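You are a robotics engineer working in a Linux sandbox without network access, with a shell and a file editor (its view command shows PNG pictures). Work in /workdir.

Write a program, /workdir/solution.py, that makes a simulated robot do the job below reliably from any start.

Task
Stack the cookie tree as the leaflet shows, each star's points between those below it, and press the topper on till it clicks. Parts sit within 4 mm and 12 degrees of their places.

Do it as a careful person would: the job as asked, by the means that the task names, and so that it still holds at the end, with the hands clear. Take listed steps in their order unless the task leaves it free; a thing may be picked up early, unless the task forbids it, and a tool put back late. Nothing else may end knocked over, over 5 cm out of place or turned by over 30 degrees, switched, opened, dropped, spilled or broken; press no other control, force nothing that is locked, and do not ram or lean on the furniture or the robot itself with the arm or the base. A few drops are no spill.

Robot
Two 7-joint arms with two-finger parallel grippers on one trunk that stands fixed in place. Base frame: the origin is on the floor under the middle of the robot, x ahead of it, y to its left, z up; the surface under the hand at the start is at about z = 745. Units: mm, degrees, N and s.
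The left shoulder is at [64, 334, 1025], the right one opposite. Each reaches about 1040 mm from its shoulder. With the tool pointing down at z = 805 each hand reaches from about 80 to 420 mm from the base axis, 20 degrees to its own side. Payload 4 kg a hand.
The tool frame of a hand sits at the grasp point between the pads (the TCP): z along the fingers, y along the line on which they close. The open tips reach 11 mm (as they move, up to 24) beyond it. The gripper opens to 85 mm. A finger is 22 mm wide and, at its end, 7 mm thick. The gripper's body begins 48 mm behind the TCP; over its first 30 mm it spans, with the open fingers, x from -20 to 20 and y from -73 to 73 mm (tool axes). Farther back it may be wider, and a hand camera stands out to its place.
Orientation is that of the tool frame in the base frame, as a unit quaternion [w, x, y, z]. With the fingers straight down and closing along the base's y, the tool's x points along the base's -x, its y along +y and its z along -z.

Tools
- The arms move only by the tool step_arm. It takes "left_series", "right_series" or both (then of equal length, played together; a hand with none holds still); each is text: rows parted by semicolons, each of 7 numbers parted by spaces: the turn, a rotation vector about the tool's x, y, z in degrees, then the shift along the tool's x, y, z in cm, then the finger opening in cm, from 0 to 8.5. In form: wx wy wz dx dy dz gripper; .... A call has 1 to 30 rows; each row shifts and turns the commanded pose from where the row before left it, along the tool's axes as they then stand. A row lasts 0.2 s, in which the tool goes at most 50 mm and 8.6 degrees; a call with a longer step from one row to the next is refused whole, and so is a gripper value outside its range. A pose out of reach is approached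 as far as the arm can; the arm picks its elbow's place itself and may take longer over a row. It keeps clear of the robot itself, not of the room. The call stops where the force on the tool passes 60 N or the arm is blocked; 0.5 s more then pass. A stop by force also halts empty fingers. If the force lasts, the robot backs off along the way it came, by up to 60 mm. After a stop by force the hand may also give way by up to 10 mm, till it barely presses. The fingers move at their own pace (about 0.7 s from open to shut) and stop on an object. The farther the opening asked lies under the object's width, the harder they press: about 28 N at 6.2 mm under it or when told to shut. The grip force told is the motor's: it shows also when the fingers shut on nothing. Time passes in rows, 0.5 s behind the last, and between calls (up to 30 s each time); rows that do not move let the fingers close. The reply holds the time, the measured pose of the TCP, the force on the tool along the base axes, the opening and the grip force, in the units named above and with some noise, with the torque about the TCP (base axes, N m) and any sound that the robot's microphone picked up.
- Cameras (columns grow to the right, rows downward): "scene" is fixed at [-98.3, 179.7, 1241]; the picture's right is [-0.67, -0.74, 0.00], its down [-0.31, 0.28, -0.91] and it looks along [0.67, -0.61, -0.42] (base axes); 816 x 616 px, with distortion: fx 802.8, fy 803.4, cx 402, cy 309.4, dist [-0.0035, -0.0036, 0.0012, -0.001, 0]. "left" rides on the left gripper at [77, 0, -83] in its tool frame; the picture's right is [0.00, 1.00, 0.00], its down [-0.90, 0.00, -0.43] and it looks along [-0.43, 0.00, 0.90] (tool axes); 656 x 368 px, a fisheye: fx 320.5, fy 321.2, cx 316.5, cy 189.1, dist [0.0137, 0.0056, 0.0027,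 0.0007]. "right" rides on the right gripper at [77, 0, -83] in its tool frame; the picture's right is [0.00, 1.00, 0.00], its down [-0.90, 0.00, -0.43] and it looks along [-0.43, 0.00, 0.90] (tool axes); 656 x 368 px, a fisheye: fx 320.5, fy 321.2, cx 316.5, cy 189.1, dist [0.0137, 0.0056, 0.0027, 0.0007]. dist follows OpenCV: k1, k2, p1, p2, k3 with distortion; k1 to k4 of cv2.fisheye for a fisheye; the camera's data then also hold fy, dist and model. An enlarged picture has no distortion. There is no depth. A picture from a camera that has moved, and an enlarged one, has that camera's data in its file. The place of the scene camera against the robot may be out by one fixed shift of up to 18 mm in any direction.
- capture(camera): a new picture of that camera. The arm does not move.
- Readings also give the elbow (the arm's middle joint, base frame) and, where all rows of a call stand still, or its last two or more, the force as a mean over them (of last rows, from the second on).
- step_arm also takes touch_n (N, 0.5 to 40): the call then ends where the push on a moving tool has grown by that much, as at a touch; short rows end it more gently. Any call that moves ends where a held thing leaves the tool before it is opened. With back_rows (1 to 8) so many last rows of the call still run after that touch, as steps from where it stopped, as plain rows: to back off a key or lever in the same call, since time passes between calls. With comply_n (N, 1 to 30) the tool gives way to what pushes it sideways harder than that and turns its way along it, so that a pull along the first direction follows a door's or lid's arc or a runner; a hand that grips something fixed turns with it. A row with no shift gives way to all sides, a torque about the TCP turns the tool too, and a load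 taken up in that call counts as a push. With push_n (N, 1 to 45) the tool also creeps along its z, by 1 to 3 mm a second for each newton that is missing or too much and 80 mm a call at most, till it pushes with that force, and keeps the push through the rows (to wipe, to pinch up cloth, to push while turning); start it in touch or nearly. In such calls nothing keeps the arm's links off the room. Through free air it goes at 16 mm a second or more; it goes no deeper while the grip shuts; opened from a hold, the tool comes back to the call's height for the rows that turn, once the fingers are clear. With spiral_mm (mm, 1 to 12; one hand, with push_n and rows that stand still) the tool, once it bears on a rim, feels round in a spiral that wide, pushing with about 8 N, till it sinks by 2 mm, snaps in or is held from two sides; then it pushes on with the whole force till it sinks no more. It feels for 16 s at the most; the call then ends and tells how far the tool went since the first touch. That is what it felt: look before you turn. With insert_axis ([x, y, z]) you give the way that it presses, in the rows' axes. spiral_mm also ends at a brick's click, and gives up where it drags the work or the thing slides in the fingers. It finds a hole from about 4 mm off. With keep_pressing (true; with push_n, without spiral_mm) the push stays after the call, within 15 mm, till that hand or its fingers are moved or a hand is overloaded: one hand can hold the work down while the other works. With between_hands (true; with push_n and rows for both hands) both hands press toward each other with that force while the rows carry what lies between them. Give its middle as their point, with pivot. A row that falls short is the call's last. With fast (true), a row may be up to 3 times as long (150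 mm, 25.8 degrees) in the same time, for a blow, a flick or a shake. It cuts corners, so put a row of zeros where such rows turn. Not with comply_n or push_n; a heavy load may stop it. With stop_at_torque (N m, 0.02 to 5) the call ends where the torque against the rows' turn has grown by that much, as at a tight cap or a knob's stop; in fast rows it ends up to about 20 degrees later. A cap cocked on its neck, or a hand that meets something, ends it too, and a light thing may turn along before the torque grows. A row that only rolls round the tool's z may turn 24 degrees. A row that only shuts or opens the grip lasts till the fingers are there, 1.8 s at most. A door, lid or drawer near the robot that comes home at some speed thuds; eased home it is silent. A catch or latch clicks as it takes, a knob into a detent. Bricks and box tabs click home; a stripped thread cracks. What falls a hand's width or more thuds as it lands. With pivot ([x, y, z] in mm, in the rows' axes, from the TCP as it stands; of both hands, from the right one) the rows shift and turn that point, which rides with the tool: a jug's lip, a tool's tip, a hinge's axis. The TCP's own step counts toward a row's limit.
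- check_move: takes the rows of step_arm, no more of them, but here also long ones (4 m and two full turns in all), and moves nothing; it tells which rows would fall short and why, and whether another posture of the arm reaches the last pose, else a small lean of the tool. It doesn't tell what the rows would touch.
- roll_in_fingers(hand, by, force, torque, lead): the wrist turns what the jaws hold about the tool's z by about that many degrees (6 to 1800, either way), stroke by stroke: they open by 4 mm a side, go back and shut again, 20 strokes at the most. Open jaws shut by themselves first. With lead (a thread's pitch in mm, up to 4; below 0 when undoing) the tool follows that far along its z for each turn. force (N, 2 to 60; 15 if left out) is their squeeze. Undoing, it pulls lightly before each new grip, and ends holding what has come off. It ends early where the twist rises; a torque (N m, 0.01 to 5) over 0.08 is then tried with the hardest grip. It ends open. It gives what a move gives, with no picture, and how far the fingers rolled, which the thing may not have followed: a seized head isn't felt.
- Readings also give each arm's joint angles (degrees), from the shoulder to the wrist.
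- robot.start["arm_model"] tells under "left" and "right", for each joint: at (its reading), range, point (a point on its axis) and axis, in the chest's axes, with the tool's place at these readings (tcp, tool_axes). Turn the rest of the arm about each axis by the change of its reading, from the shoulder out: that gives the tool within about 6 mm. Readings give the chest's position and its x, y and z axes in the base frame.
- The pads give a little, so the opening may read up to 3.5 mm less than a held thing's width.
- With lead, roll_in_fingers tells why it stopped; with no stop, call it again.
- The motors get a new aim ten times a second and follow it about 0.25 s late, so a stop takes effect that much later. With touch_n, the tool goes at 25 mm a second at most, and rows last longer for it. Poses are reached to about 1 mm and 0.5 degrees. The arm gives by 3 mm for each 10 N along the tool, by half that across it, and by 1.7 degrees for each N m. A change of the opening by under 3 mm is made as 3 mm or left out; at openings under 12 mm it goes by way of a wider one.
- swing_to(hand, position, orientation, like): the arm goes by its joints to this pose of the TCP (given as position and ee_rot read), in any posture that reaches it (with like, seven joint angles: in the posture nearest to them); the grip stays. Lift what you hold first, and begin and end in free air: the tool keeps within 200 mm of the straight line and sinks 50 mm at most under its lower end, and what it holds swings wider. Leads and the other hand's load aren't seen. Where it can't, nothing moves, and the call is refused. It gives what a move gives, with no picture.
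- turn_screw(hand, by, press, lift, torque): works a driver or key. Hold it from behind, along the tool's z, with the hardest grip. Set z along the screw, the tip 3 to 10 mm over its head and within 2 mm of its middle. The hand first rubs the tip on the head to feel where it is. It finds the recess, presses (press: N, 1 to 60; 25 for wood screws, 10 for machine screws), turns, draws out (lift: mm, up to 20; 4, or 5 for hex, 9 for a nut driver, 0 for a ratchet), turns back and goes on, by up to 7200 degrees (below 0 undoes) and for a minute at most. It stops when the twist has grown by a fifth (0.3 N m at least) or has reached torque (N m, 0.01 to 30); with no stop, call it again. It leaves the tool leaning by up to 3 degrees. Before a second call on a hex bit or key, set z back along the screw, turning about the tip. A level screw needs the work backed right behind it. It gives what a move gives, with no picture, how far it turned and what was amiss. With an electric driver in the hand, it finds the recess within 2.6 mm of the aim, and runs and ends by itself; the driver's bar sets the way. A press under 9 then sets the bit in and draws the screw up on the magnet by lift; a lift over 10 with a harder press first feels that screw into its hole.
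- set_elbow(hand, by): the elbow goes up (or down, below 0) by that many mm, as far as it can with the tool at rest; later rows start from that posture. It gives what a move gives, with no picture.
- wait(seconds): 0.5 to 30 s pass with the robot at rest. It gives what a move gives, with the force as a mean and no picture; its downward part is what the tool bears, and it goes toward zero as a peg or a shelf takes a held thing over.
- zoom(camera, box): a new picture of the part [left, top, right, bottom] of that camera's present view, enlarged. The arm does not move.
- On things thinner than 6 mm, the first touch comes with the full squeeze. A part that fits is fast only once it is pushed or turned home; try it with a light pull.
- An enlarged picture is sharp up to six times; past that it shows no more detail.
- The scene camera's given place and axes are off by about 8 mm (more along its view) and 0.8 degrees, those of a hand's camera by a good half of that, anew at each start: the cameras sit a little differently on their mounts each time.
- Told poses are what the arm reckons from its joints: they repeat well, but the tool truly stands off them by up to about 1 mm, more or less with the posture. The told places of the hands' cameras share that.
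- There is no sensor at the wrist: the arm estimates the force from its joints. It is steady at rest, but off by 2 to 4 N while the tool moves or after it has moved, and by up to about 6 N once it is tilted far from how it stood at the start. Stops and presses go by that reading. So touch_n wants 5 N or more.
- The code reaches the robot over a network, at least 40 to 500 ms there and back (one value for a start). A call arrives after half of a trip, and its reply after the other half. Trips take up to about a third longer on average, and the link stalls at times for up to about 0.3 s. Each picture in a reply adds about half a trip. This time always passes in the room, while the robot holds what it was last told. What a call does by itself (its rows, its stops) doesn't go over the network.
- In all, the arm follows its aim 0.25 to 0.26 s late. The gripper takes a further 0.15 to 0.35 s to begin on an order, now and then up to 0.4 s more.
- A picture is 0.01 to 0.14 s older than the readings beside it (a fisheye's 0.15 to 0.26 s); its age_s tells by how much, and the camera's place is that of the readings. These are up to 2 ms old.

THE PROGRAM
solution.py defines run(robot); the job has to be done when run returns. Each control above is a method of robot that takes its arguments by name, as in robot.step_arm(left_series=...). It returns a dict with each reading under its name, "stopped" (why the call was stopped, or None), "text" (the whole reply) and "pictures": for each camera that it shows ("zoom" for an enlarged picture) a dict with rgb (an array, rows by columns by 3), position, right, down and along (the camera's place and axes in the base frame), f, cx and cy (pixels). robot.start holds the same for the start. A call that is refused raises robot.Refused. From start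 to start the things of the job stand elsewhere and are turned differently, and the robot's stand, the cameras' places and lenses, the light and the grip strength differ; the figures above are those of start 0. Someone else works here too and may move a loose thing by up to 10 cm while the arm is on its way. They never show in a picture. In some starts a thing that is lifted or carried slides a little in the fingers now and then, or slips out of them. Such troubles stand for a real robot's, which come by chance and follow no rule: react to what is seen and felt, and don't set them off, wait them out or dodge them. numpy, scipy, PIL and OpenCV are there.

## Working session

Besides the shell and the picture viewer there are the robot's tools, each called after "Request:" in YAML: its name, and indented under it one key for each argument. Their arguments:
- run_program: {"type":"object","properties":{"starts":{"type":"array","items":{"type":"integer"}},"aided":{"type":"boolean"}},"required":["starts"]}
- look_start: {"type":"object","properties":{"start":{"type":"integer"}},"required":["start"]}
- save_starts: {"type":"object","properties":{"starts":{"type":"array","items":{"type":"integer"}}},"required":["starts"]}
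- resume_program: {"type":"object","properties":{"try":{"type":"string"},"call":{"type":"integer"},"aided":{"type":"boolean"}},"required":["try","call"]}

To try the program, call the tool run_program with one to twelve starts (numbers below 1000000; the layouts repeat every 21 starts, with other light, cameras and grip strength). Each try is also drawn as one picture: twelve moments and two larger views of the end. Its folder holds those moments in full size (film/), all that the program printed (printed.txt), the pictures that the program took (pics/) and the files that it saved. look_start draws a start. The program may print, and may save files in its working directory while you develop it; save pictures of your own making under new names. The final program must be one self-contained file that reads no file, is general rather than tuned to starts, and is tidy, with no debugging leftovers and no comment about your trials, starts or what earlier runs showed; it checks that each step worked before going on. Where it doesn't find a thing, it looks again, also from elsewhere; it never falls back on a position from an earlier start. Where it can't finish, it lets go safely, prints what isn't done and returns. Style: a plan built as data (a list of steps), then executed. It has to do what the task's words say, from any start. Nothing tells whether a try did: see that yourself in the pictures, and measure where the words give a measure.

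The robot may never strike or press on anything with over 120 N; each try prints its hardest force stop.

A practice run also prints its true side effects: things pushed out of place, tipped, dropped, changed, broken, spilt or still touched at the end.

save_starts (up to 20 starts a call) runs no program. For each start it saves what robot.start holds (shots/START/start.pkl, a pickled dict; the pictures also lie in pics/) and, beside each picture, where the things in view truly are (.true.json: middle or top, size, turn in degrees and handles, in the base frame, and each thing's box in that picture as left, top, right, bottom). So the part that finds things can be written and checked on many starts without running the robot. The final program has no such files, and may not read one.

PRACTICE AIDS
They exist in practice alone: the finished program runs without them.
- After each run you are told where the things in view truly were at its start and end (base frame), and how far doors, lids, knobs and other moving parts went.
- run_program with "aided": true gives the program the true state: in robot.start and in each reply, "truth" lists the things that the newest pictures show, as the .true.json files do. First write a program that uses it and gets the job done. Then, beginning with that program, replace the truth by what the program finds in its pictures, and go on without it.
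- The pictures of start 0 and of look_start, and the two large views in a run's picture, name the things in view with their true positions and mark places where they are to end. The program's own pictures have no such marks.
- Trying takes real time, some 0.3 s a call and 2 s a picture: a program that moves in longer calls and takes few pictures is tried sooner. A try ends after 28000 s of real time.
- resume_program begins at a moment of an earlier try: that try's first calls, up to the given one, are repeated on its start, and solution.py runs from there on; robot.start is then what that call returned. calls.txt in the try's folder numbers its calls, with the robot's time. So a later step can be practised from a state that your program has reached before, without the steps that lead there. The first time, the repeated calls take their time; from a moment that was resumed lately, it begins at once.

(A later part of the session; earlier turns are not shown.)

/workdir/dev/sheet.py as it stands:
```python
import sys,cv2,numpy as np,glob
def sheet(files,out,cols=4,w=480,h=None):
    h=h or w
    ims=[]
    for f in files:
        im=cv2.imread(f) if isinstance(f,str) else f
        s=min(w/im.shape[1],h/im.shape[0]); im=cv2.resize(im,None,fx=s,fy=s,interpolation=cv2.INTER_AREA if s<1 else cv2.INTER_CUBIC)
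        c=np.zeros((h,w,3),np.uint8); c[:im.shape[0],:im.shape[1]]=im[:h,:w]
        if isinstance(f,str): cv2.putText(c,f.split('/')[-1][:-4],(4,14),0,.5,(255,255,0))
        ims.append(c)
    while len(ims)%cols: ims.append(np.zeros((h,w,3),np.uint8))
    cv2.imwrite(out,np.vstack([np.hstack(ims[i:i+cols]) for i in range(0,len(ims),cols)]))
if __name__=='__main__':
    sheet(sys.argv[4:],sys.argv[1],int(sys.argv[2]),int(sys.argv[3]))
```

```bash
cd /workdir && cat src/c_vision.py src/d_detect.py dev/lib.py
```

```text
# ---------------------------------------------------------------- pictures and model fitting

Edges = namedtuple('Edges', 'view points pixels normals weights scale')
Fit = namedtuple('Fit', 'frame support')


def sample(image, pixels):
    pixels = np.nan_to_num(pixels).clip(-1e4, 1e4).astype(np.float32)
    return cv2.remap(image, pixels[..., 0], pixels[..., 1], cv2.INTER_LINEAR, borderMode=cv2.BORDER_REPLICATE)


class Lens:
    """Projects points into a picture taken from the pose `camera`."""

    def __init__(self, picture, camera):
        self.camera = camera
        self.focal = np.array([picture['f'], picture.get('fy', picture['f'])])
        self.middle = np.array([picture['cx'], picture['cy']])
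        self.size = np.array(picture['rgb'].shape[1::-1])
        self.bend = [*picture['dist'][::-1], 1] if picture.get('model') == 'fisheye' else None

    @property
    def eye(self):
        return self.camera[:3, 3]

    def project(self, points):
        local = (points - self.eye) @ self.camera[:3, :3]
        if self.bend is None:
            return local[..., :2] / np.maximum(local[..., 2:], 1) * self.focal + self.middle
        aside = length(local[..., :2], axis=-1, keepdims=True) + 1e-9
        angle = np.arctan2(aside, local[..., 2:])
        return local[..., :2] / aside * angle * np.polyval(self.bend, angle ** 2) * self.focal + self.middle

    def ray(self, pixel):
        flat = (pixel - self.middle) / self.focal
        if self.bend is not None:
            angle = bent = length(flat) + 1e-9
            for _ in range(5):
                angle = bent / np.polyval(self.bend, angle ** 2)
            flat = flat / bent * np.tan(angle)
        return self.camera[:3, :3] @ np.append(flat, 1)

    def at_height(self, pixel, height):
        ray = self.ray(pixel)
        return self.eye + ray * (height - self.eye[2]) / ray[2]

    def pixels_per_mm(self, point):
        return length(np.diff(self.project(np.array([point, point + self.camera[:3, 0]])), axis=0))

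    def frames(self, pixels, margin=3):
        return np.all((pixels > margin) & (pixels < self.size - 1 - margin), axis=-1)


class View(Lens):
    """A picture with the hand's pose and the boxes (frame, half size) that block the sight."""

    def __init__(self, picture, hand, mount, blinds):
        super().__init__(picture, hand @ mount)
        self.hand, self.blinds = hand, blinds
        self.colour = picture['rgb'].astype(np.float32)
        self.fields = {}

    @cached_property
    def green(self):
        red, green, blue = cv2.split(cv2.GaussianBlur(self.colour, (0, 0), .5))
        return (300 * (green - red) / (red + green + blue + 30))[..., None]

    def shows(self, points):
        seen = self.frames(self.project(points))
        for frame, half in self.blinds:
            eye = placed(inverse(frame), self.eye)
            way = placed(inverse(frame), points) - eye + 1e-9
            low, high = (-half - eye) / way, (half - eye) / way
            enters, leaves = np.minimum(low, high).max(-1), np.maximum(low, high).min(-1)
            seen &= ~((enters < leaves) & (enters < 1) & (leaves > 0))
        return seen

    def gradient(self, channel):
        """Per pixel and colour the gradient as a complex number, and the level of its noise."""
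        if channel not in self.fields:
            smooth = cv2.GaussianBlur(getattr(self, channel), (0, 0), .8)
            across, down = (np.atleast_3d(cv2.Sobel(smooth, -1, *order, scale=1 / 8)) for order in ((1, 0), (0, 1)))
            slope = across + 1j * down
            self.fields[channel] = slope, max(.6, float(np.percentile(length(slope, axis=2), 35)))
        return self.fields[channel]

    def directions(self, channel, blur):
        """Edge directions (as doubled angles), near 1 in size on an edge whatever its contrast."""
        key = channel, round(blur, 1)
        if key not in self.fields:
            slope, noise = self.gradient(channel)
            field = (slope ** 2).sum(2) / ((abs(slope) ** 2).sum(2) + (3 * noise) ** 2)
            self.fields[key] = cv2.GaussianBlur(np.dstack([field.real, field.imag]), (0, 0), blur)
        return self.fields[key]

    def outline(self, points, tangents):
        """Pixels and unit normals of an outline, as complex numbers for the normals."""
        pixels = self.project(points)
        along = unit(self.project(points + .2 * tangents) - pixels)
        return pixels, along[..., 0] * 1j - along[..., 1]


def visible_outline(shape, frame, view):
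    own, tangents = shape.outline(placed(inverse(frame), view.eye))
    points = placed(frame, own)
    seen = view.shows(points)
    return own[seen], *view.outline(points[seen], tangents[seen] @ frame[:3, :3].T), seen.mean()


def find_edges(shape, frame, view, reach):
    """For each point of the shape's outline the best edge within `reach` across it."""
    own, pixels, normals, _ = visible_outline(shape, frame, view)
    scale = view.pixels_per_mm(frame[:3, 3])
    normals = np.column_stack([normals.real, normals.imag])
    if not len(own):
        return Edges(view, own, pixels, normals, np.zeros(0), scale)
    reach = max(reach * scale, 2)
    across = np.arange(-np.ceil(reach) - 3, np.ceil(reach) + 3.1, .5)
    line = pixels[:, None] + across[:, None] * normals[:, None]
    along = normals[:, None, ::-1] * [1, -1] * np.clip(.25 * scale, .4, 2)
    image = getattr(view, shape.channel)
    profile = np.mean([np.atleast_3d(sample(image, line + k * along)) for k in range(-2, 3)], 0)
    slope = 2 * gaussian_filter1d(profile, 1.8, axis=1, order=1, mode='nearest')
    slope = length(slope, axis=2) if shape.channel == 'colour' else np.maximum(slope[..., 0], 0)
    before, here, after = slope[:, :-2], slope[:, 1:-1], slope[:, 2:]
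    noise = view.gradient(shape.channel)[1]
    strength = here ** 2 / (here ** 2 + (3 * noise) ** 2)
    across = across[1:-1]
    merit = strength * here ** .5 * np.exp(-(across / reach) ** 2) * (here >= before) * (here > after) * (abs(across) <= reach)
    best = np.arange(len(own)), merit.argmax(1)
    bend = np.minimum(before + after - 2 * here, -1e-6)[best]
    offset = across[best[1]] + np.clip(.25 * (before - after)[best] / bend, -.5, .5)
    return Edges(view, own, pixels + offset[:, None] * normals, normals, strength[best] * (merit[best] > 0), scale)


def misses(edges, frame):
    """How far, in mm, the outline's points lie off the edges found for them."""
    return ((edges.view.project(placed(frame, edges.points)) - edges.pixels) * edges.normals).sum(1) / edges.scale


def solve(errors, found, step, spread, reach):
    """Robust least squares: the step, expected within `spread` of zero, that makes the errors least."""
    weights = np.concatenate([e.weights / (.4 ** 2 + (2 / e.scale) ** 2) for e in found])
    slack = np.concatenate([np.full(len(e.weights), max(reach / 2, 1 / e.scale)) for e in found])
    error = errors(step)
    slopes = np.column_stack([(errors(step + .01 * unit_step) - error) * 100 for unit_step in np.eye(len(step))])
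    prior, change = np.diag(1 / np.square(spread)), np.zeros(len(step))
    for _ in range(6):
        weighted = slopes.T * weights / (1 + ((error + slopes @ change) / slack) ** 2) ** 2
        change = -np.linalg.solve(weighted @ slopes + prior, weighted @ error + prior @ step)
    return step + change


def support(edges, frame):
    """The share of the visible outline that lies on an edge."""
    hits = edges.weights * np.exp(-(misses(edges, frame) / max(.35, 1 / edges.scale)) ** 2)
    return hits.sum() / max(len(hits), 30)


def refine(shape, guess, views, spread, axes=np.eye(3), reaches=(2, 1.2, .7, .5)):
    """Fits the shape to the edges of the views; `spread` says how far it may go in each of six ways."""
    step = np.zeros(6)
    for reach in reaches:
        found = [find_edges(shape, nudged(guess, step, axes), view, reach) for view in views]
        step = solve(lambda s: np.concatenate([misses(e, nudged(guess, s, axes)) for e in found]),
                     found, step, spread, reach)
    frame = nudged(guess, step, axes)
    return Fit(frame, np.mean([support(e, frame) for e in found]))


def slide(shape, guesses, view, reach, level=True):
    """Slides each guess over the picture, at its height or its distance, to where its outline fits best."""
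    scale = view.pixels_per_mm(guesses[0][:3, 3])
    blur = max(.7, round(.5 * scale, 0))
    field = view.directions(shape.channel, blur)
    steps = np.arange(0, reach * scale + blur, 1.4 * blur)
    shifts = grid(*[np.concatenate([-steps[:0:-1], steps])] * 2)
    fits = []
    for guess in guesses:
        _, pixels, normals, _ = visible_outline(shape, guess, view)
        if len(pixels) < 20:
            continue
        pixels, normals = pixels[::2], normals[::2] ** 2
        spots = pixels + shifts[:, None]
        seen = sample(field, spots) * view.frames(spots)[..., None]
        scores = (seen[..., 0] @ normals.real + seen[..., 1] @ normals.imag) / len(pixels)
        pixel = view.project(guess[:3, 3]) + shifts[scores.argmax()]
        position = (view.at_height(pixel, guess[2, 3]) if level else
                    view.eye + unit(view.ray(pixel)) * length(guess[:3, 3] - view.eye))
        fits.append(Fit(pose(position, guess[:3, :3]), scores.max()))
    return sorted(fits, key=lambda fit: -fit.support)


def best(fits):
    return max(fits, key=lambda fit: fit.support, default=Fit(None, 0))


# ---------------------------------------------------------------- finding things in wide pictures

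WORK_AREA = np.array([[290., -1080.], [1000., 120.]])


def in_work_area(points):
    return np.all((points[..., :2] > WORK_AREA[0]) & (points[..., :2] < WORK_AREA[1]), axis=-1)


def scan(shape, axes, spots, views):
    """Tries the shape in each of the axes at each spot, and gives the pose that most edges agree with."""
    fits = []
    for attitude in axes:
        points, tangents = spots[:, None] + shape.points @ attitude.T, shape.tangents @ attitude.T
        votes, seen = 0, 0
        for view in views:
            pixels, normals = view.outline(points, tangents)
            field, inside = sample(view.directions('colour', 2), pixels), view.frames(pixels)
            votes += ((field[..., 0] * (normals ** 2).real + field[..., 1] * (normals ** 2).imag) * inside).sum(1)
            seen += inside.sum(1)
        scores = votes / (seen + len(tangents))
        fits.append(Fit(pose(spots[scores.argmax()], attitude), scores.max()))
    return best(fits)


def nearest_views(views, point, count=3):
    def worth(view):
        return view.shows(point + circle(70, 0, 12)).mean() * unit(view.eye - point)[2]
    return [view for view in sorted(views, key=worth)[-count:] if worth(view) > .15] or views


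def find_stand(views):
    """The pose of the dowel's tip."""
    spots = grid(np.arange(340, 850, 6), np.arange(-950, 50, 6), [TABLE + STAND_HEIGHT + DOWEL_LENGTH])
    rough = scan(STAND, [np.eye(3)], spots, views).frame
    views = nearest_views(views, rough[:3, 3] - UP * 100)
    rough = refine(STAND, rough, views, [9, 9, .1, .01, .01, .01], reaches=(6, 4, 3)).frame
    return refine(WHOLE_DOWEL, rough, views, [3, 3, 1, .01, .01, .01], reaches=(3, 2, 1))


def find_leaflet(views):
    """The pose of the middle of the leaflet's lower edge."""
    axes = [turn(UP * yaw) @ turn(Y * LEAFLET_LEAN) for yaw in range(-9, 10, 3)]
    rough = scan(LEAFLET, axes, grid(np.arange(680, 920, 6), np.arange(-760, -140, 8), [TABLE + 2]), views).frame
    views = nearest_views(views, rough[:3, 3])
    return refine(LEAFLET, rough, views, [9, 9, 1, .1, 2, 3], reaches=(10, 6, 4, 2))


def find_boards(views):
    """The poses of the two boards: the largest patches that are browner than the table."""
    cell, top = 4, TABLE + 2 * BOARD_HALF[2]
    xs, ys = (np.arange(low, high, cell) for low, high in WORK_AREA.T)
    points = grid(xs, ys, [top]).reshape(len(xs), len(ys), 3)
    weights = np.array([view.shows(points) * unit(view.eye - points)[..., 2] ** 10 + 1e-9 for view in views])
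    colours = np.array([sample(view.colour, view.project(points)) for view in views])
    brown = (np.log((colours[..., 1] + 5) / (colours[..., 2] + 5)) * weights).sum(0) / weights.sum(0)
    wood = np.clip((brown - np.percentile(brown, 40) - .1) / .15, 0, 1).astype(np.float32)
    offsets = grid(*[np.arange(-55, 56) * cell] * 2, [0])
    boards = []
    for _ in range(2):
        fits = []
        for yaw in range(0, 90, 3):
            out = abs(offsets @ turn(UP * yaw)).max(1).reshape(111, 111) - BOARD_HALF[:2].mean()
            scores = cv2.filter2D(wood, -1, (out < 0) - 1. * ((out > 0) & (out < 20)), borderType=cv2.BORDER_CONSTANT)
            spot = points[np.unravel_index(scores.argmax(), scores.shape)]
            fits.append(Fit(upright(spot - UP * BOARD_HALF[2], yaw), scores.max()))
        rough = best(fits).frame
        near = nearest_views(views, rough[:3, 3], 4)
        boards.append(best(refine(BOARD, rough @ upright((0, 0, 0), yaw), near, [9, 9, .3, .01, .01, 4],
                                  reaches=(7, 5, 3, 2)) for yaw in (0, 90)))
        wood[abs(placed(inverse(rough), points)).max(2) < BOARD_HALF[0] + 5] = 0
    return boards


def blobs(view, mask, height, smallest):
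    """Place on the given height and area in square mm of each patch of the mask."""
    count, _, stats, middles = cv2.connectedComponentsWithStats(mask.astype(np.uint8))
    for index in range(1, count):
        if stats[index, cv2.CC_STAT_AREA] < 30 or view.ray(middles[index])[2] > -.1:
            continue
        point, right, down = (view.at_height(middles[index] + step, height) for step in ([0, 0], [1, 0], [0, 1]))
        area = stats[index, cv2.CC_STAT_AREA] * length(np.cross(right - point, down - point))
        if area > smallest and in_work_area(point):
            yield point, area


def ring_spots(view, height):
    """Places, the likeliest first, where the picture shows something round of a mint's size."""
    field = view.directions('colour', .7)
    offsets = grid(*[np.arange(-32, 33)] * 2)[:, ::-1] @ [1, 1j]
    spots = []
    for radius in 6 * 1.15 ** np.arange(12):
        ring = np.exp(-((abs(offsets) - radius) / (.13 * radius)) ** 2)
        kernel = (ring / ring.sum() * np.exp(2j * np.angle(offsets))).reshape(65, 65)
        scores = cv2.filter2D(field[..., 0], -1, kernel.real) + cv2.filter2D(field[..., 1], -1, kernel.imag)
        peaks = (scores == cv2.dilate(scores, np.ones((9, 9)))) & (scores > .13)
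        for pixel in np.argwhere(peaks)[:, ::-1]:
            point = view.at_height(pixel, height)
            if view.ray(pixel)[2] < -.1 and in_work_area(point) and unit(view.eye - point)[2] > .5 \
                    and abs(np.log(view.pixels_per_mm(point) * Mint.RADIUS / radius)) < .14:
                spots.append((scores[pixel[1], pixel[0]], point))
    kept = []
    for score, point in sorted(spots, key=lambda spot: -spot[0]):
        if all(length(point - other) > 16 for _, other in kept) and view.shows(point[None])[0]:
            kept.append((score, point))
    return kept


import sys,json,pickle,glob,os,time
sys.path.insert(0,'/workdir/dev')
for _f in sorted(glob.glob('/workdir/src/*.py')): exec(compile(open(_f).read(),_f,'exec'))
from sheet import sheet
np.set_printoptions(precision=2,suppress=True,linewidth=200)
_a=np.arcsin(.43)
MOUNT0=pose([77,0,-84.1],np.array([[0,1,0],[-np.cos(_a),0,-np.sin(_a)],[-np.sin(_a),0,np.cos(_a)]]).T)
def loadpic(f):
    c=json.load(open(f[:-4]+'.json')); c['rgb']=cv2.imread(f)[...,::-1].copy(); return c
def told(c):
    u,_,v=np.linalg.svd(np.column_stack([c['right'],c['down'],c['along']])); return pose(c['position'],u@v)
def load(f,mount=MOUNT0,opening=None):
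    c=loadpic(f); hand=told(c)@inverse(MOUNT0)
    v=View(c,hand,mount,finger_boxes(hand,opening) if opening is not None else []); v.file=f; return v
def records(run):
    rec=pickle.load(open(run+'/rec.pkl','rb')); fs=[f for f in sorted(glob.glob(run+'/pics/*.png')) if '/000_' not in f]
    return [(t,r,f) for (t,r),f in zip(rec,fs)]
def draw(view,items,k=1):
    im=cv2.resize(view.colour[...,::-1].astype(np.uint8),None,fx=k,fy=k,interpolation=cv2.INTER_CUBIC)
    for it in items:
        shape,frame=it[:2]; col=it[2] if len(it)>2 else (255,255,0)
        if frame is None: continue
        _,px,n,_=visible_outline(shape,frame,view)
        for p in px: cv2.circle(im,tuple(np.round(((p+.5)*k-.5)*16).astype(int)),14,col,-1,cv2.LINE_AA,4)
    return im
```

```bash
cd /workdir && cat dev/base.py dev/e10.py dev/e8.py dev/t3.py dev/t6.py dev/sheet.py show.py
```

```text
import numpy as np, cv2, pickle
from scipy.spatial.transform import Rotation as Rot

def quat_R(q): return Rot.from_quat([q[1],q[2],q[3],q[0]]).as_matrix()
def tool_R(az,tilt):
    a,t=np.radians([az,tilt])
    z=np.array([np.sin(t)*np.cos(a),np.sin(t)*np.sin(a),-np.cos(t)])
    y=np.array([-np.sin(a),np.cos(a),0])
    return np.column_stack([np.cross(y,z),y,z])
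class Arm:
    def __init__(s,robot,side):
        s.r=robot; s.side=side; s.take(robot.start); s.grip=s.open/10; s.log=[]
        s.grip=min(s.grip,8.5)
    def take(s,r):
        s.p=np.array(r[s.side+'_position'],float); s.R=quat_R(r[s.side+'_ee_rot']); s.open=r[s.side+'_opening']; s.q=r[s.side+'_joint angles']; s.F=r[s.side+'_wrist_force']; s.last=r
        return r
    def rows(s,p,R,mm=40,deg=7,n=None):
        p=np.asarray(p,float)
        rv=Rot.from_matrix(s.R.T@R).as_rotvec()
        n=n or max(1,int(np.ceil(max(np.linalg.norm(p-s.p)/mm,np.degrees(np.linalg.norm(rv))/deg))))
        out=[]
        for i in range(n):
            Ri=s.R@Rot.from_rotvec(rv*i/n).as_matrix()
            d=Ri.T@(p-s.p)/n/10
            out.append(' '.join(f'{v:.4f}' for v in [*np.degrees(rv)/n,*d,s.grip]))
        return out
    def go(s,p,R=None,mm=40,deg=7,n=None,quiet=False,**kw):
        R=s.R if R is None else R
        rows=s.rows(p,R,mm,deg,n)
        for i in range(0,len(rows),30):
            r=s.take(s.r.step_arm(**{s.side+'_series':';'.join(rows[i:i+30])},**kw))
            if r['stopped']: break
        if not quiet: print(s.side,'go',np.round(p,1),'err',np.round(s.p-p,1),np.round(np.degrees(Rot.from_matrix(s.R@R.T).as_rotvec()),2),'F',s.F,'q',s.q,'op',s.open,r['stopped'],r['time_s'])
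        return r
    def fingers(s,mm):
        s.grip=mm/10
        r=s.take(s.r.step_arm(**{s.side+'_series':f'0 0 0 0 0 0 {s.grip}'}))
        print('fingers',mm,s.open,r[s.side+'_grip_force'],r['stopped'],r['time_s'])
        return r

class View:
    def __init__(s,pic):
        s.rgb=pic.get('rgb'); s.pos=np.array(pic['position'],float); s.M=np.array([pic['right'],pic['down'],pic['along']],float)
        s.f=np.array([pic['f'],pic.get('fy',pic['f'])]); s.c=np.array([pic['cx'],pic['cy']]); s.k=pic.get('dist'); s.fish=pic.get('model')=='fisheye'
    def proj(s,P):
        q=(np.asarray(P,float)-s.pos)@s.M.T
        if s.fish:
            r=np.hypot(q[...,0],q[...,1])+1e-9; t=np.arctan2(r,q[...,2]); k=s.k
            td=t*(1+k[0]*t**2+k[1]*t**4+k[2]*t**6+k[3]*t**8)
            return q[...,:2]*(td/r)[...,None]*s.f+s.c
        return q[...,:2]/q[...,2:]*s.f+s.c
FISH=dict(f=320.5,fy=321.2,cx=316.5,cy=189.1,dist=[0.0137,0.0056,0.0027,0.0007],model='fisheye')
def zoom_at(robot,A,P,rad):
    v=View(dict(FISH,position=A.p+A.R@[77,0,-84],right=A.R@[0,1,0],down=A.R@[-.903,0,-.43],along=A.R@[-.43,0,.903]))
    u=v.proj(P); h=max(55,320*rad/np.linalg.norm(P-v.pos))
    box=[int(max(0,u[0]-h)),int(max(0,u[1]-h)),int(min(656,u[0]+h)),int(min(368,u[1]+h))]
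    return robot.zoom(camera=A.side,box=box)
def truth(robot):
    return robot.start['truth']
import sys
def run(robot):
    so=sys.stdout; sys.stdout=open('log.txt','w')
    try: run2(robot)
    finally: sys.stdout.close(); sys.stdout=so
def run2(robot):
    L=Arm(robot,'left'); R=Arm(robot,'right'); up=np.array([0,0,1.])
    L.go([L.p[0],L.p[1],max(L.p[2],1060)],quiet=True)
    L.go([350,330,1100],tool_R(0,0),quiet=True)
    for az,tilt,kw in ((30,20,dict(touch_n=5)),(60,38,{}),(60,20,dict(touch_n=5))):
        Rt=tool_R(az,tilt); P=np.array([560,-250,0.])
        R.go(P+up*980,Rt,quiet=True); R.go(P+up*970,Rt,quiet=True); cmd=P+up*970
        for z in (960,950,940,930,920,910,900,880,860,840,820):
            R.p=cmd; R.R=Rt; cmd=P+up*z
            r=R.go(cmd,Rt,mm=5,quiet=True,**kw)
            print(z,(R.p-cmd).round(1),np.degrees(Rot.from_matrix(R.R@Rt.T).as_rotvec()).round(2),R.q,r['time_s'])
        for d in (.3,.6,.9,1.2,1.5,1.2,.9,.6,.3,0):
            R.p=cmd; R.R=Rt; cmd=P+up*820+[d,d,0]
            r=R.go(cmd,Rt,mm=5,quiet=True); print('  ',d,(R.p-P-up*820).round(1),end='')
        print()
        for i in range(4): print((np.array(robot.wait(seconds=1)['right_position'])-cmd).round(1),end='')
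        print()
import sys
def ext(w): return 24-(57.15-np.sqrt(57.15**2-(w/2-5.1)**2))*13/13.9
def run(robot):
    so=sys.stdout; sys.stdout=open('log.txt','w'); rec=[]
    try: run2(robot,rec)
    finally:
        sys.stdout.close(); sys.stdout=so; pickle.dump(rec,open('rec.pkl','wb'))
def run2(robot,rec):
    L=Arm(robot,'left'); R=Arm(robot,'right'); up=np.array([0,0,1.])
    def keep(tag,r):
        r=dict(r); r['pictures']={k:{a:b for a,b in v.items() if a!='rgb'} for k,v in r['pictures'].items()}; rec.append((tag,r)); return r
    L.go([L.p[0],L.p[1],max(L.p[2],1060)],quiet=True)
    L.go([350,330,1100],tool_R(0,0),quiet=True)
    R.go([R.p[0],R.p[1],max(R.p[2],1020)],quiet=True)
    T={}; done=set()
    for p,az,tilt in (([370,-790,1020],0,0),([580,-760,1040],0,18),([610,-450,1040],10,15),([590,-110,1040],35,15),([380,-120,1020],50,0),([370,-450,1020],5,0)):
        R.go(p,tool_R(az,tilt),quiet=True)
        r=keep('survey',robot.capture(camera='right')); v=View(r['pictures']['right'])
        for t in r['truth']:
            key=(t['name'],tuple(t['centre'])); T[key]=t; u=v.proj(np.array(t['centre']))
            if t['name'][:4] in('ring','gold') and key not in done and 130<u[0]<510 and 20<u[1]<240:
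                done.add(key); keep(('far',t),zoom_at(robot,R,np.array(t['centre']),30))
    T=list(T.values()); get=lambda n:[t for t in T if t['name'].startswith(n)]
    keep('fingers',robot.zoom(camera='right',box=[120,225,250,355])); keep('fingers',robot.zoom(camera='right',box=[385,225,515,355]))
    for w in (40,85,40):
        R.fingers(w); robot.wait(seconds=.5)
        keep('fingers',robot.zoom(camera='right',box=[210,190,425,340] if w==40 else [120,200,515,368]))
    R.grip=8.5
    c=np.array(get('giant')[0]['centre'],float); rad=np.degrees(np.arctan2(c[1]+334,c[0]-64))
    R.go([c[0],c[1],1000],tool_R(rad+40,0),quiet=True)
    for daz,tilt,off in ((40,0,(0,0,130)),(40,0,(10,55,70)),(40,0,(10,-55,70)),(40,0,(50,0,70)),(130,0,(20,0,80)),(220,0,(20,0,80)),(40,20,(-40,0,70))):
        Rt=tool_R(rad+daz,tilt); f=tool_R(rad+daz,90)[:,2]
        R.go(c+f*off[0]+Rt[:,1]*off[1]+up*off[2],Rt,quiet=True)
        keep('calib',zoom_at(robot,R,c+up*6,72))
    sq=[8,10,12,15,20,70]; k0=int(abs(robot.start['right_position'][0]*10))%6
    for k,(n,Rr) in enumerate(zip(['giant','large','broad','medium','small','tiny'],[62.5,55,47.5,40,32.5,26])):
        t=get(n)[0]; c=np.array(t['centre'],float); c[2]=761
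        rad=np.degrees(np.arctan2(c[1]+334,c[0]-64)); az=rad+10+(t['yaw']+30-rad-10)%60
        if n in('large','medium','tiny'): az=rad+20+(t['yaw']+30-rad-20)%60
        Rt=tool_R(az,20); f=tool_R(az,90)[:,2]; width=Rr+2.6
        tcp=c-f*(Rr*.866+5)+up*1.5-Rt@[11,0,ext(width)]
        if n=='tiny' or n=='large':
            g=np.array(get('gold')[0]['centre']); d=(g-c)[:2]
            if -190<d@f[:2]<0 and abs(d@Rt[:2,1])<85: print(n,'skip'); continue
        R.grip=min(85,width+16)/10
        R.go([R.p[0],R.p[1],980],quiet=True); R.go([tcp[0],tcp[1],980],Rt,quiet=True)
        R.go(tcp+up*10,Rt,quiet=True); R.go(tcp,Rt,touch_n=6,quiet=True)
        s=sq[(k+k0)%6]; print(k,n,'squeeze',s,end=' '); R.fingers(max(0,width-s))
        R.go(tcp+up*15,Rt,quiet=True); r=robot.wait(seconds=3); print('    held',r['right_opening'],r['right_grip_force'],r.get('heard'))
        keep(('held',n),zoom_at(robot,R,c+up*26,Rr+10))
        R.go(tcp+up*.5,Rt,touch_n=6,quiet=True); R.grip=min(85,width+16)/10
        R.take(robot.step_arm(right_series=f'0 0 0 0 0 0 {R.grip}'))
    R.go([R.p[0],R.p[1],980],quiet=True)
exec(open('/workdir/dev/lib.py').read())
from scipy.optimize import least_squares
def ext(w): return 24-(57.15-np.sqrt(57.15**2-(w/2-5.1)**2))*13/13.9
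class Pads:
    channel='colour'
    def __init__(s,w,r=5,t=7,a=11,dz=0):
        s.tip=ext(w)+dz; s.w=w; an=np.radians(np.arange(0,91,15))
        q=np.vstack([np.column_stack([a-r+r*np.cos(an),s.tip-r+r*np.sin(an)]),[[a,s.tip-37.5]]]); q=np.vstack([q,q*[-1,1]])
        s.solids=[np.vstack([np.insert(q,1,sg*y,1) for y in (w/2,w/2+t)]) for sg in (-1,1)]
    def outline(s,eye):
        p,t=joined(*[silhouette([x],eye,120) for x in s.solids]); k=p[:,2]>s.tip-np.where(p[:,0]<0,26,12)
        return p[k],t[k]
cal=pickle.load(open('dev/cal.pkl','rb')); data={}
for run in sorted(glob.glob('runs/011_*')):
    rec=records(run); fs=[f for t,r,f in rec if t=='fingers']
    x=cal[run]; M=nudged(MOUNT0,x[:6]-np.array([0,0,x[8],0,0,0])); E=[]
    for f,w in zip(fs,(85.2,85.2,40,85.2,40)):
        v=load(f,M); sh=Pads(w); g=slide(sh,[v.hand],v,5,level=False)[0].frame
        ft=refine(sh,g,[v],[3,3,3,.5,.5,.5],v.hand[:3,:3],reaches=(3,2,1.2,.8,.5,.4)); e=find_edges(sh,ft.frame,v,.4); E.append((e,w,ft.support))
        if run.endswith('26'): cv2.imwrite(f'pics/f{len(E)}.png',draw(v,[(sh,ft.frame)]))
    views=[load(f,M) for t,r,f in rec if t=='calib']
    t=[t for t in rec[[x[0] for x in rec].index('calib')][1]['truth'] if 'giant' in t['name']][0]
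    T0=upright([*t['centre'][:2],761],t['yaw']); ic=Icing(61.7,29.0); ic.FOOT=10.5; ic.HOLE=5.27
    fr=[refine(ic,slide(ic,[T0],v,15)[0].frame,[v],[5,5,8,3,3,3],reaches=(3,2,1,.5)) for v in views]
    S=[find_edges(ic,f.frame,v,.5) for f,v in zip(fr,views)]
    for e in S+[a[0] for a in E]: e.view.f0=e.view.focal.copy()
    def res(x,fu,su,free):
        M=nudged(MOUNT0,x[:6]); T=nudged(T0,x[6:12]); r=[]
        for i in fu:
            e,w,_=E[i]; e.view.camera=e.view.hand@M; e.view.focal=e.view.f0*(1+x[18]/100); p=e.points.copy(); p[:,1]+=np.sign(p[:,1])*(x[12+i]/2+x[17]*(p[:,2]-ext(w))*np.pi/180)
            r.append(misses(e._replace(points=p),e.view.hand)*e.weights)
        for i in su:
            e=S[i]; e.view.camera=e.view.hand@M; e.view.focal=e.view.f0*(1+x[18]/100); r.append(misses(e._replace(points=e.points*[1+x[19]/100,1+x[19]/100,1]),T)*e.weights)
        return np.concatenate(r+[x/np.array([8,8,8,1,1,1,9,9,9,.5,.5,5,.3,.3,.5,.3,.5,*free])*.1])
    print(run[9:],[round(a[2],2) for a in E])
    for name,fu,su,free in (('fing',range(5),[],(1e-3,1e-3,1e-3)),('f+4 ',range(5),range(4),(1,1e-3,2)),('f+7 ',range(5),range(7),(1,1e-3,2)),('f+7f',range(5),range(7),(1,3,2))):
        s=least_squares(res,np.zeros(20),args=(fu,su,free),loss='soft_l1',f_scale=.1); x=s.x
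        print('  ',name,x[:6],'star',x[6:12],'op',x[12:17],'toe,f,size',x[17:],np.median(abs(s.fun)).round(3))
sheet([f'pics/f{i}.png' for i in (1,2,3)],'pics/a.png',3,600)
exec(open('/workdir/dev/lib.py').read())
cal=pickle.load(open('dev/cal.pkl','rb'))
def survey_data():
    for run in sorted(glob.glob('runs/011_*')):
        rec=records(run); x=cal[run]; M=nudged(MOUNT0,x[:6]-np.array([0,0,x[8],0,0,0]))
        T={(t['name'],tuple(t['centre'])):t for tag,r,f in rec if tag=='survey' for t in r['truth']}
        yield run,[load(f,M,85) for t,r,f in rec if t=='survey'],list(T.values()),rec,M
if __name__=='__main__':
  for run,views,T,rec,M in survey_data():
    get=lambda n:[t for t in T if n in t['name']]
    t0=time.time(); s=find_stand(views); t1=time.time(); l=find_leaflet(views); t2=time.time(); bs=find_boards(views); t3=time.time()
    lt=get('leaflet')[0]
    print(run[9:],'stand',s.support.round(2),s.frame[:3,3]-get('marble')[0]['centre'],'leaf',l.support.round(2),l.frame[:3,3]-lt['centre'],lean(l.frame).round(1),(bearing(l.frame[:3,1])+180-lt['yaw']%360).round(1),np.diff([t0,t1,t2,t3]).round(1))
    for b in bs:
        t=min(get('board'),key=lambda t:length(t['centre']-b.frame[:3,3])); print('    board',b.support.round(2),b.frame[:3,3]-t['centre'],wrap(bearing(b.frame[:3,0])-t['yaw'],180).round(1),end='')
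    print()
    mints=np.array([t['centre'] for t in get('ring')]); sc=[[] for m in mints]; false=[]
    for v in views:
        for s_,p in ring_spots(v,753):
            d=length(mints[:,:2]-p[:2],axis=1)
            if d.min()<16: sc[d.argmin()].append(int(s_*100))
            else: false.append((int(s_*100),*p[:2].astype(int).tolist()))
    print('    mints',[sorted(s)[::-1][:3] for s in sc],'false',len(false),sorted(false)[::-1][:4],round(time.time()-t3,1))
import sys,cv2,numpy as np,glob
def sheet(files,out,cols=4,w=480,h=None):
    h=h or w
    ims=[]
    for f in files:
        im=cv2.imread(f) if isinstance(f,str) else f
        s=min(w/im.shape[1],h/im.shape[0]); im=cv2.resize(im,None,fx=s,fy=s,interpolation=cv2.INTER_AREA if s<1 else cv2.INTER_CUBIC)
        c=np.zeros((h,w,3),np.uint8); c[:im.shape[0],:im.shape[1]]=im[:h,:w]
        if isinstance(f,str): cv2.putText(c,f.split('/')[-1][:-4],(4,14),0,.5,(255,255,0))
        ims.append(c)
    while len(ims)%cols: ims.append(np.zeros((h,w,3),np.uint8))
    cv2.imwrite(out,np.vstack([np.hstack(ims[i:i+cols]) for i in range(0,len(ims),cols)]))
if __name__=='__main__':
    sheet(sys.argv[4:],sys.argv[1],int(sys.argv[2]),int(sys.argv[3]))
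import json,sys,glob,pickle
for s in map(int,sys.argv[1:]):
    T={}
    for c in ['scene','left','right']:
        try: d=json.load(open(f'shots/{s}/pics/000_{c}.true.json'))
        except: continue
        for t in d['things']:
            T[(t['name'],tuple(t['centre']))]=t
    d=pickle.load(open(f'shots/{s}/start.pkl','rb'))
    o=[]
    for k,t in sorted(T.items()):
        n=t['name'].split()[0]
        if n in('broad','medium','small','tiny'): continue
        o.append(f"{n}({t['centre'][0]:.0f},{t['centre'][1]:.0f},{t['centre'][2]:.0f}"+(f" y{t['yaw']:.0f}" if n!='ring' else '')+(f" T{t['tilt']}" if t['tilt'] else '')+")")
    print(s,len(T),' '.join(o))
    print('    L',[round(v) for v in d['left_position']],d['left_ee_rot'],'R',[round(v) for v in d['right_position']],d['right_ee_rot'],'chest',d['chest position'],d['chest axes'][0])
```

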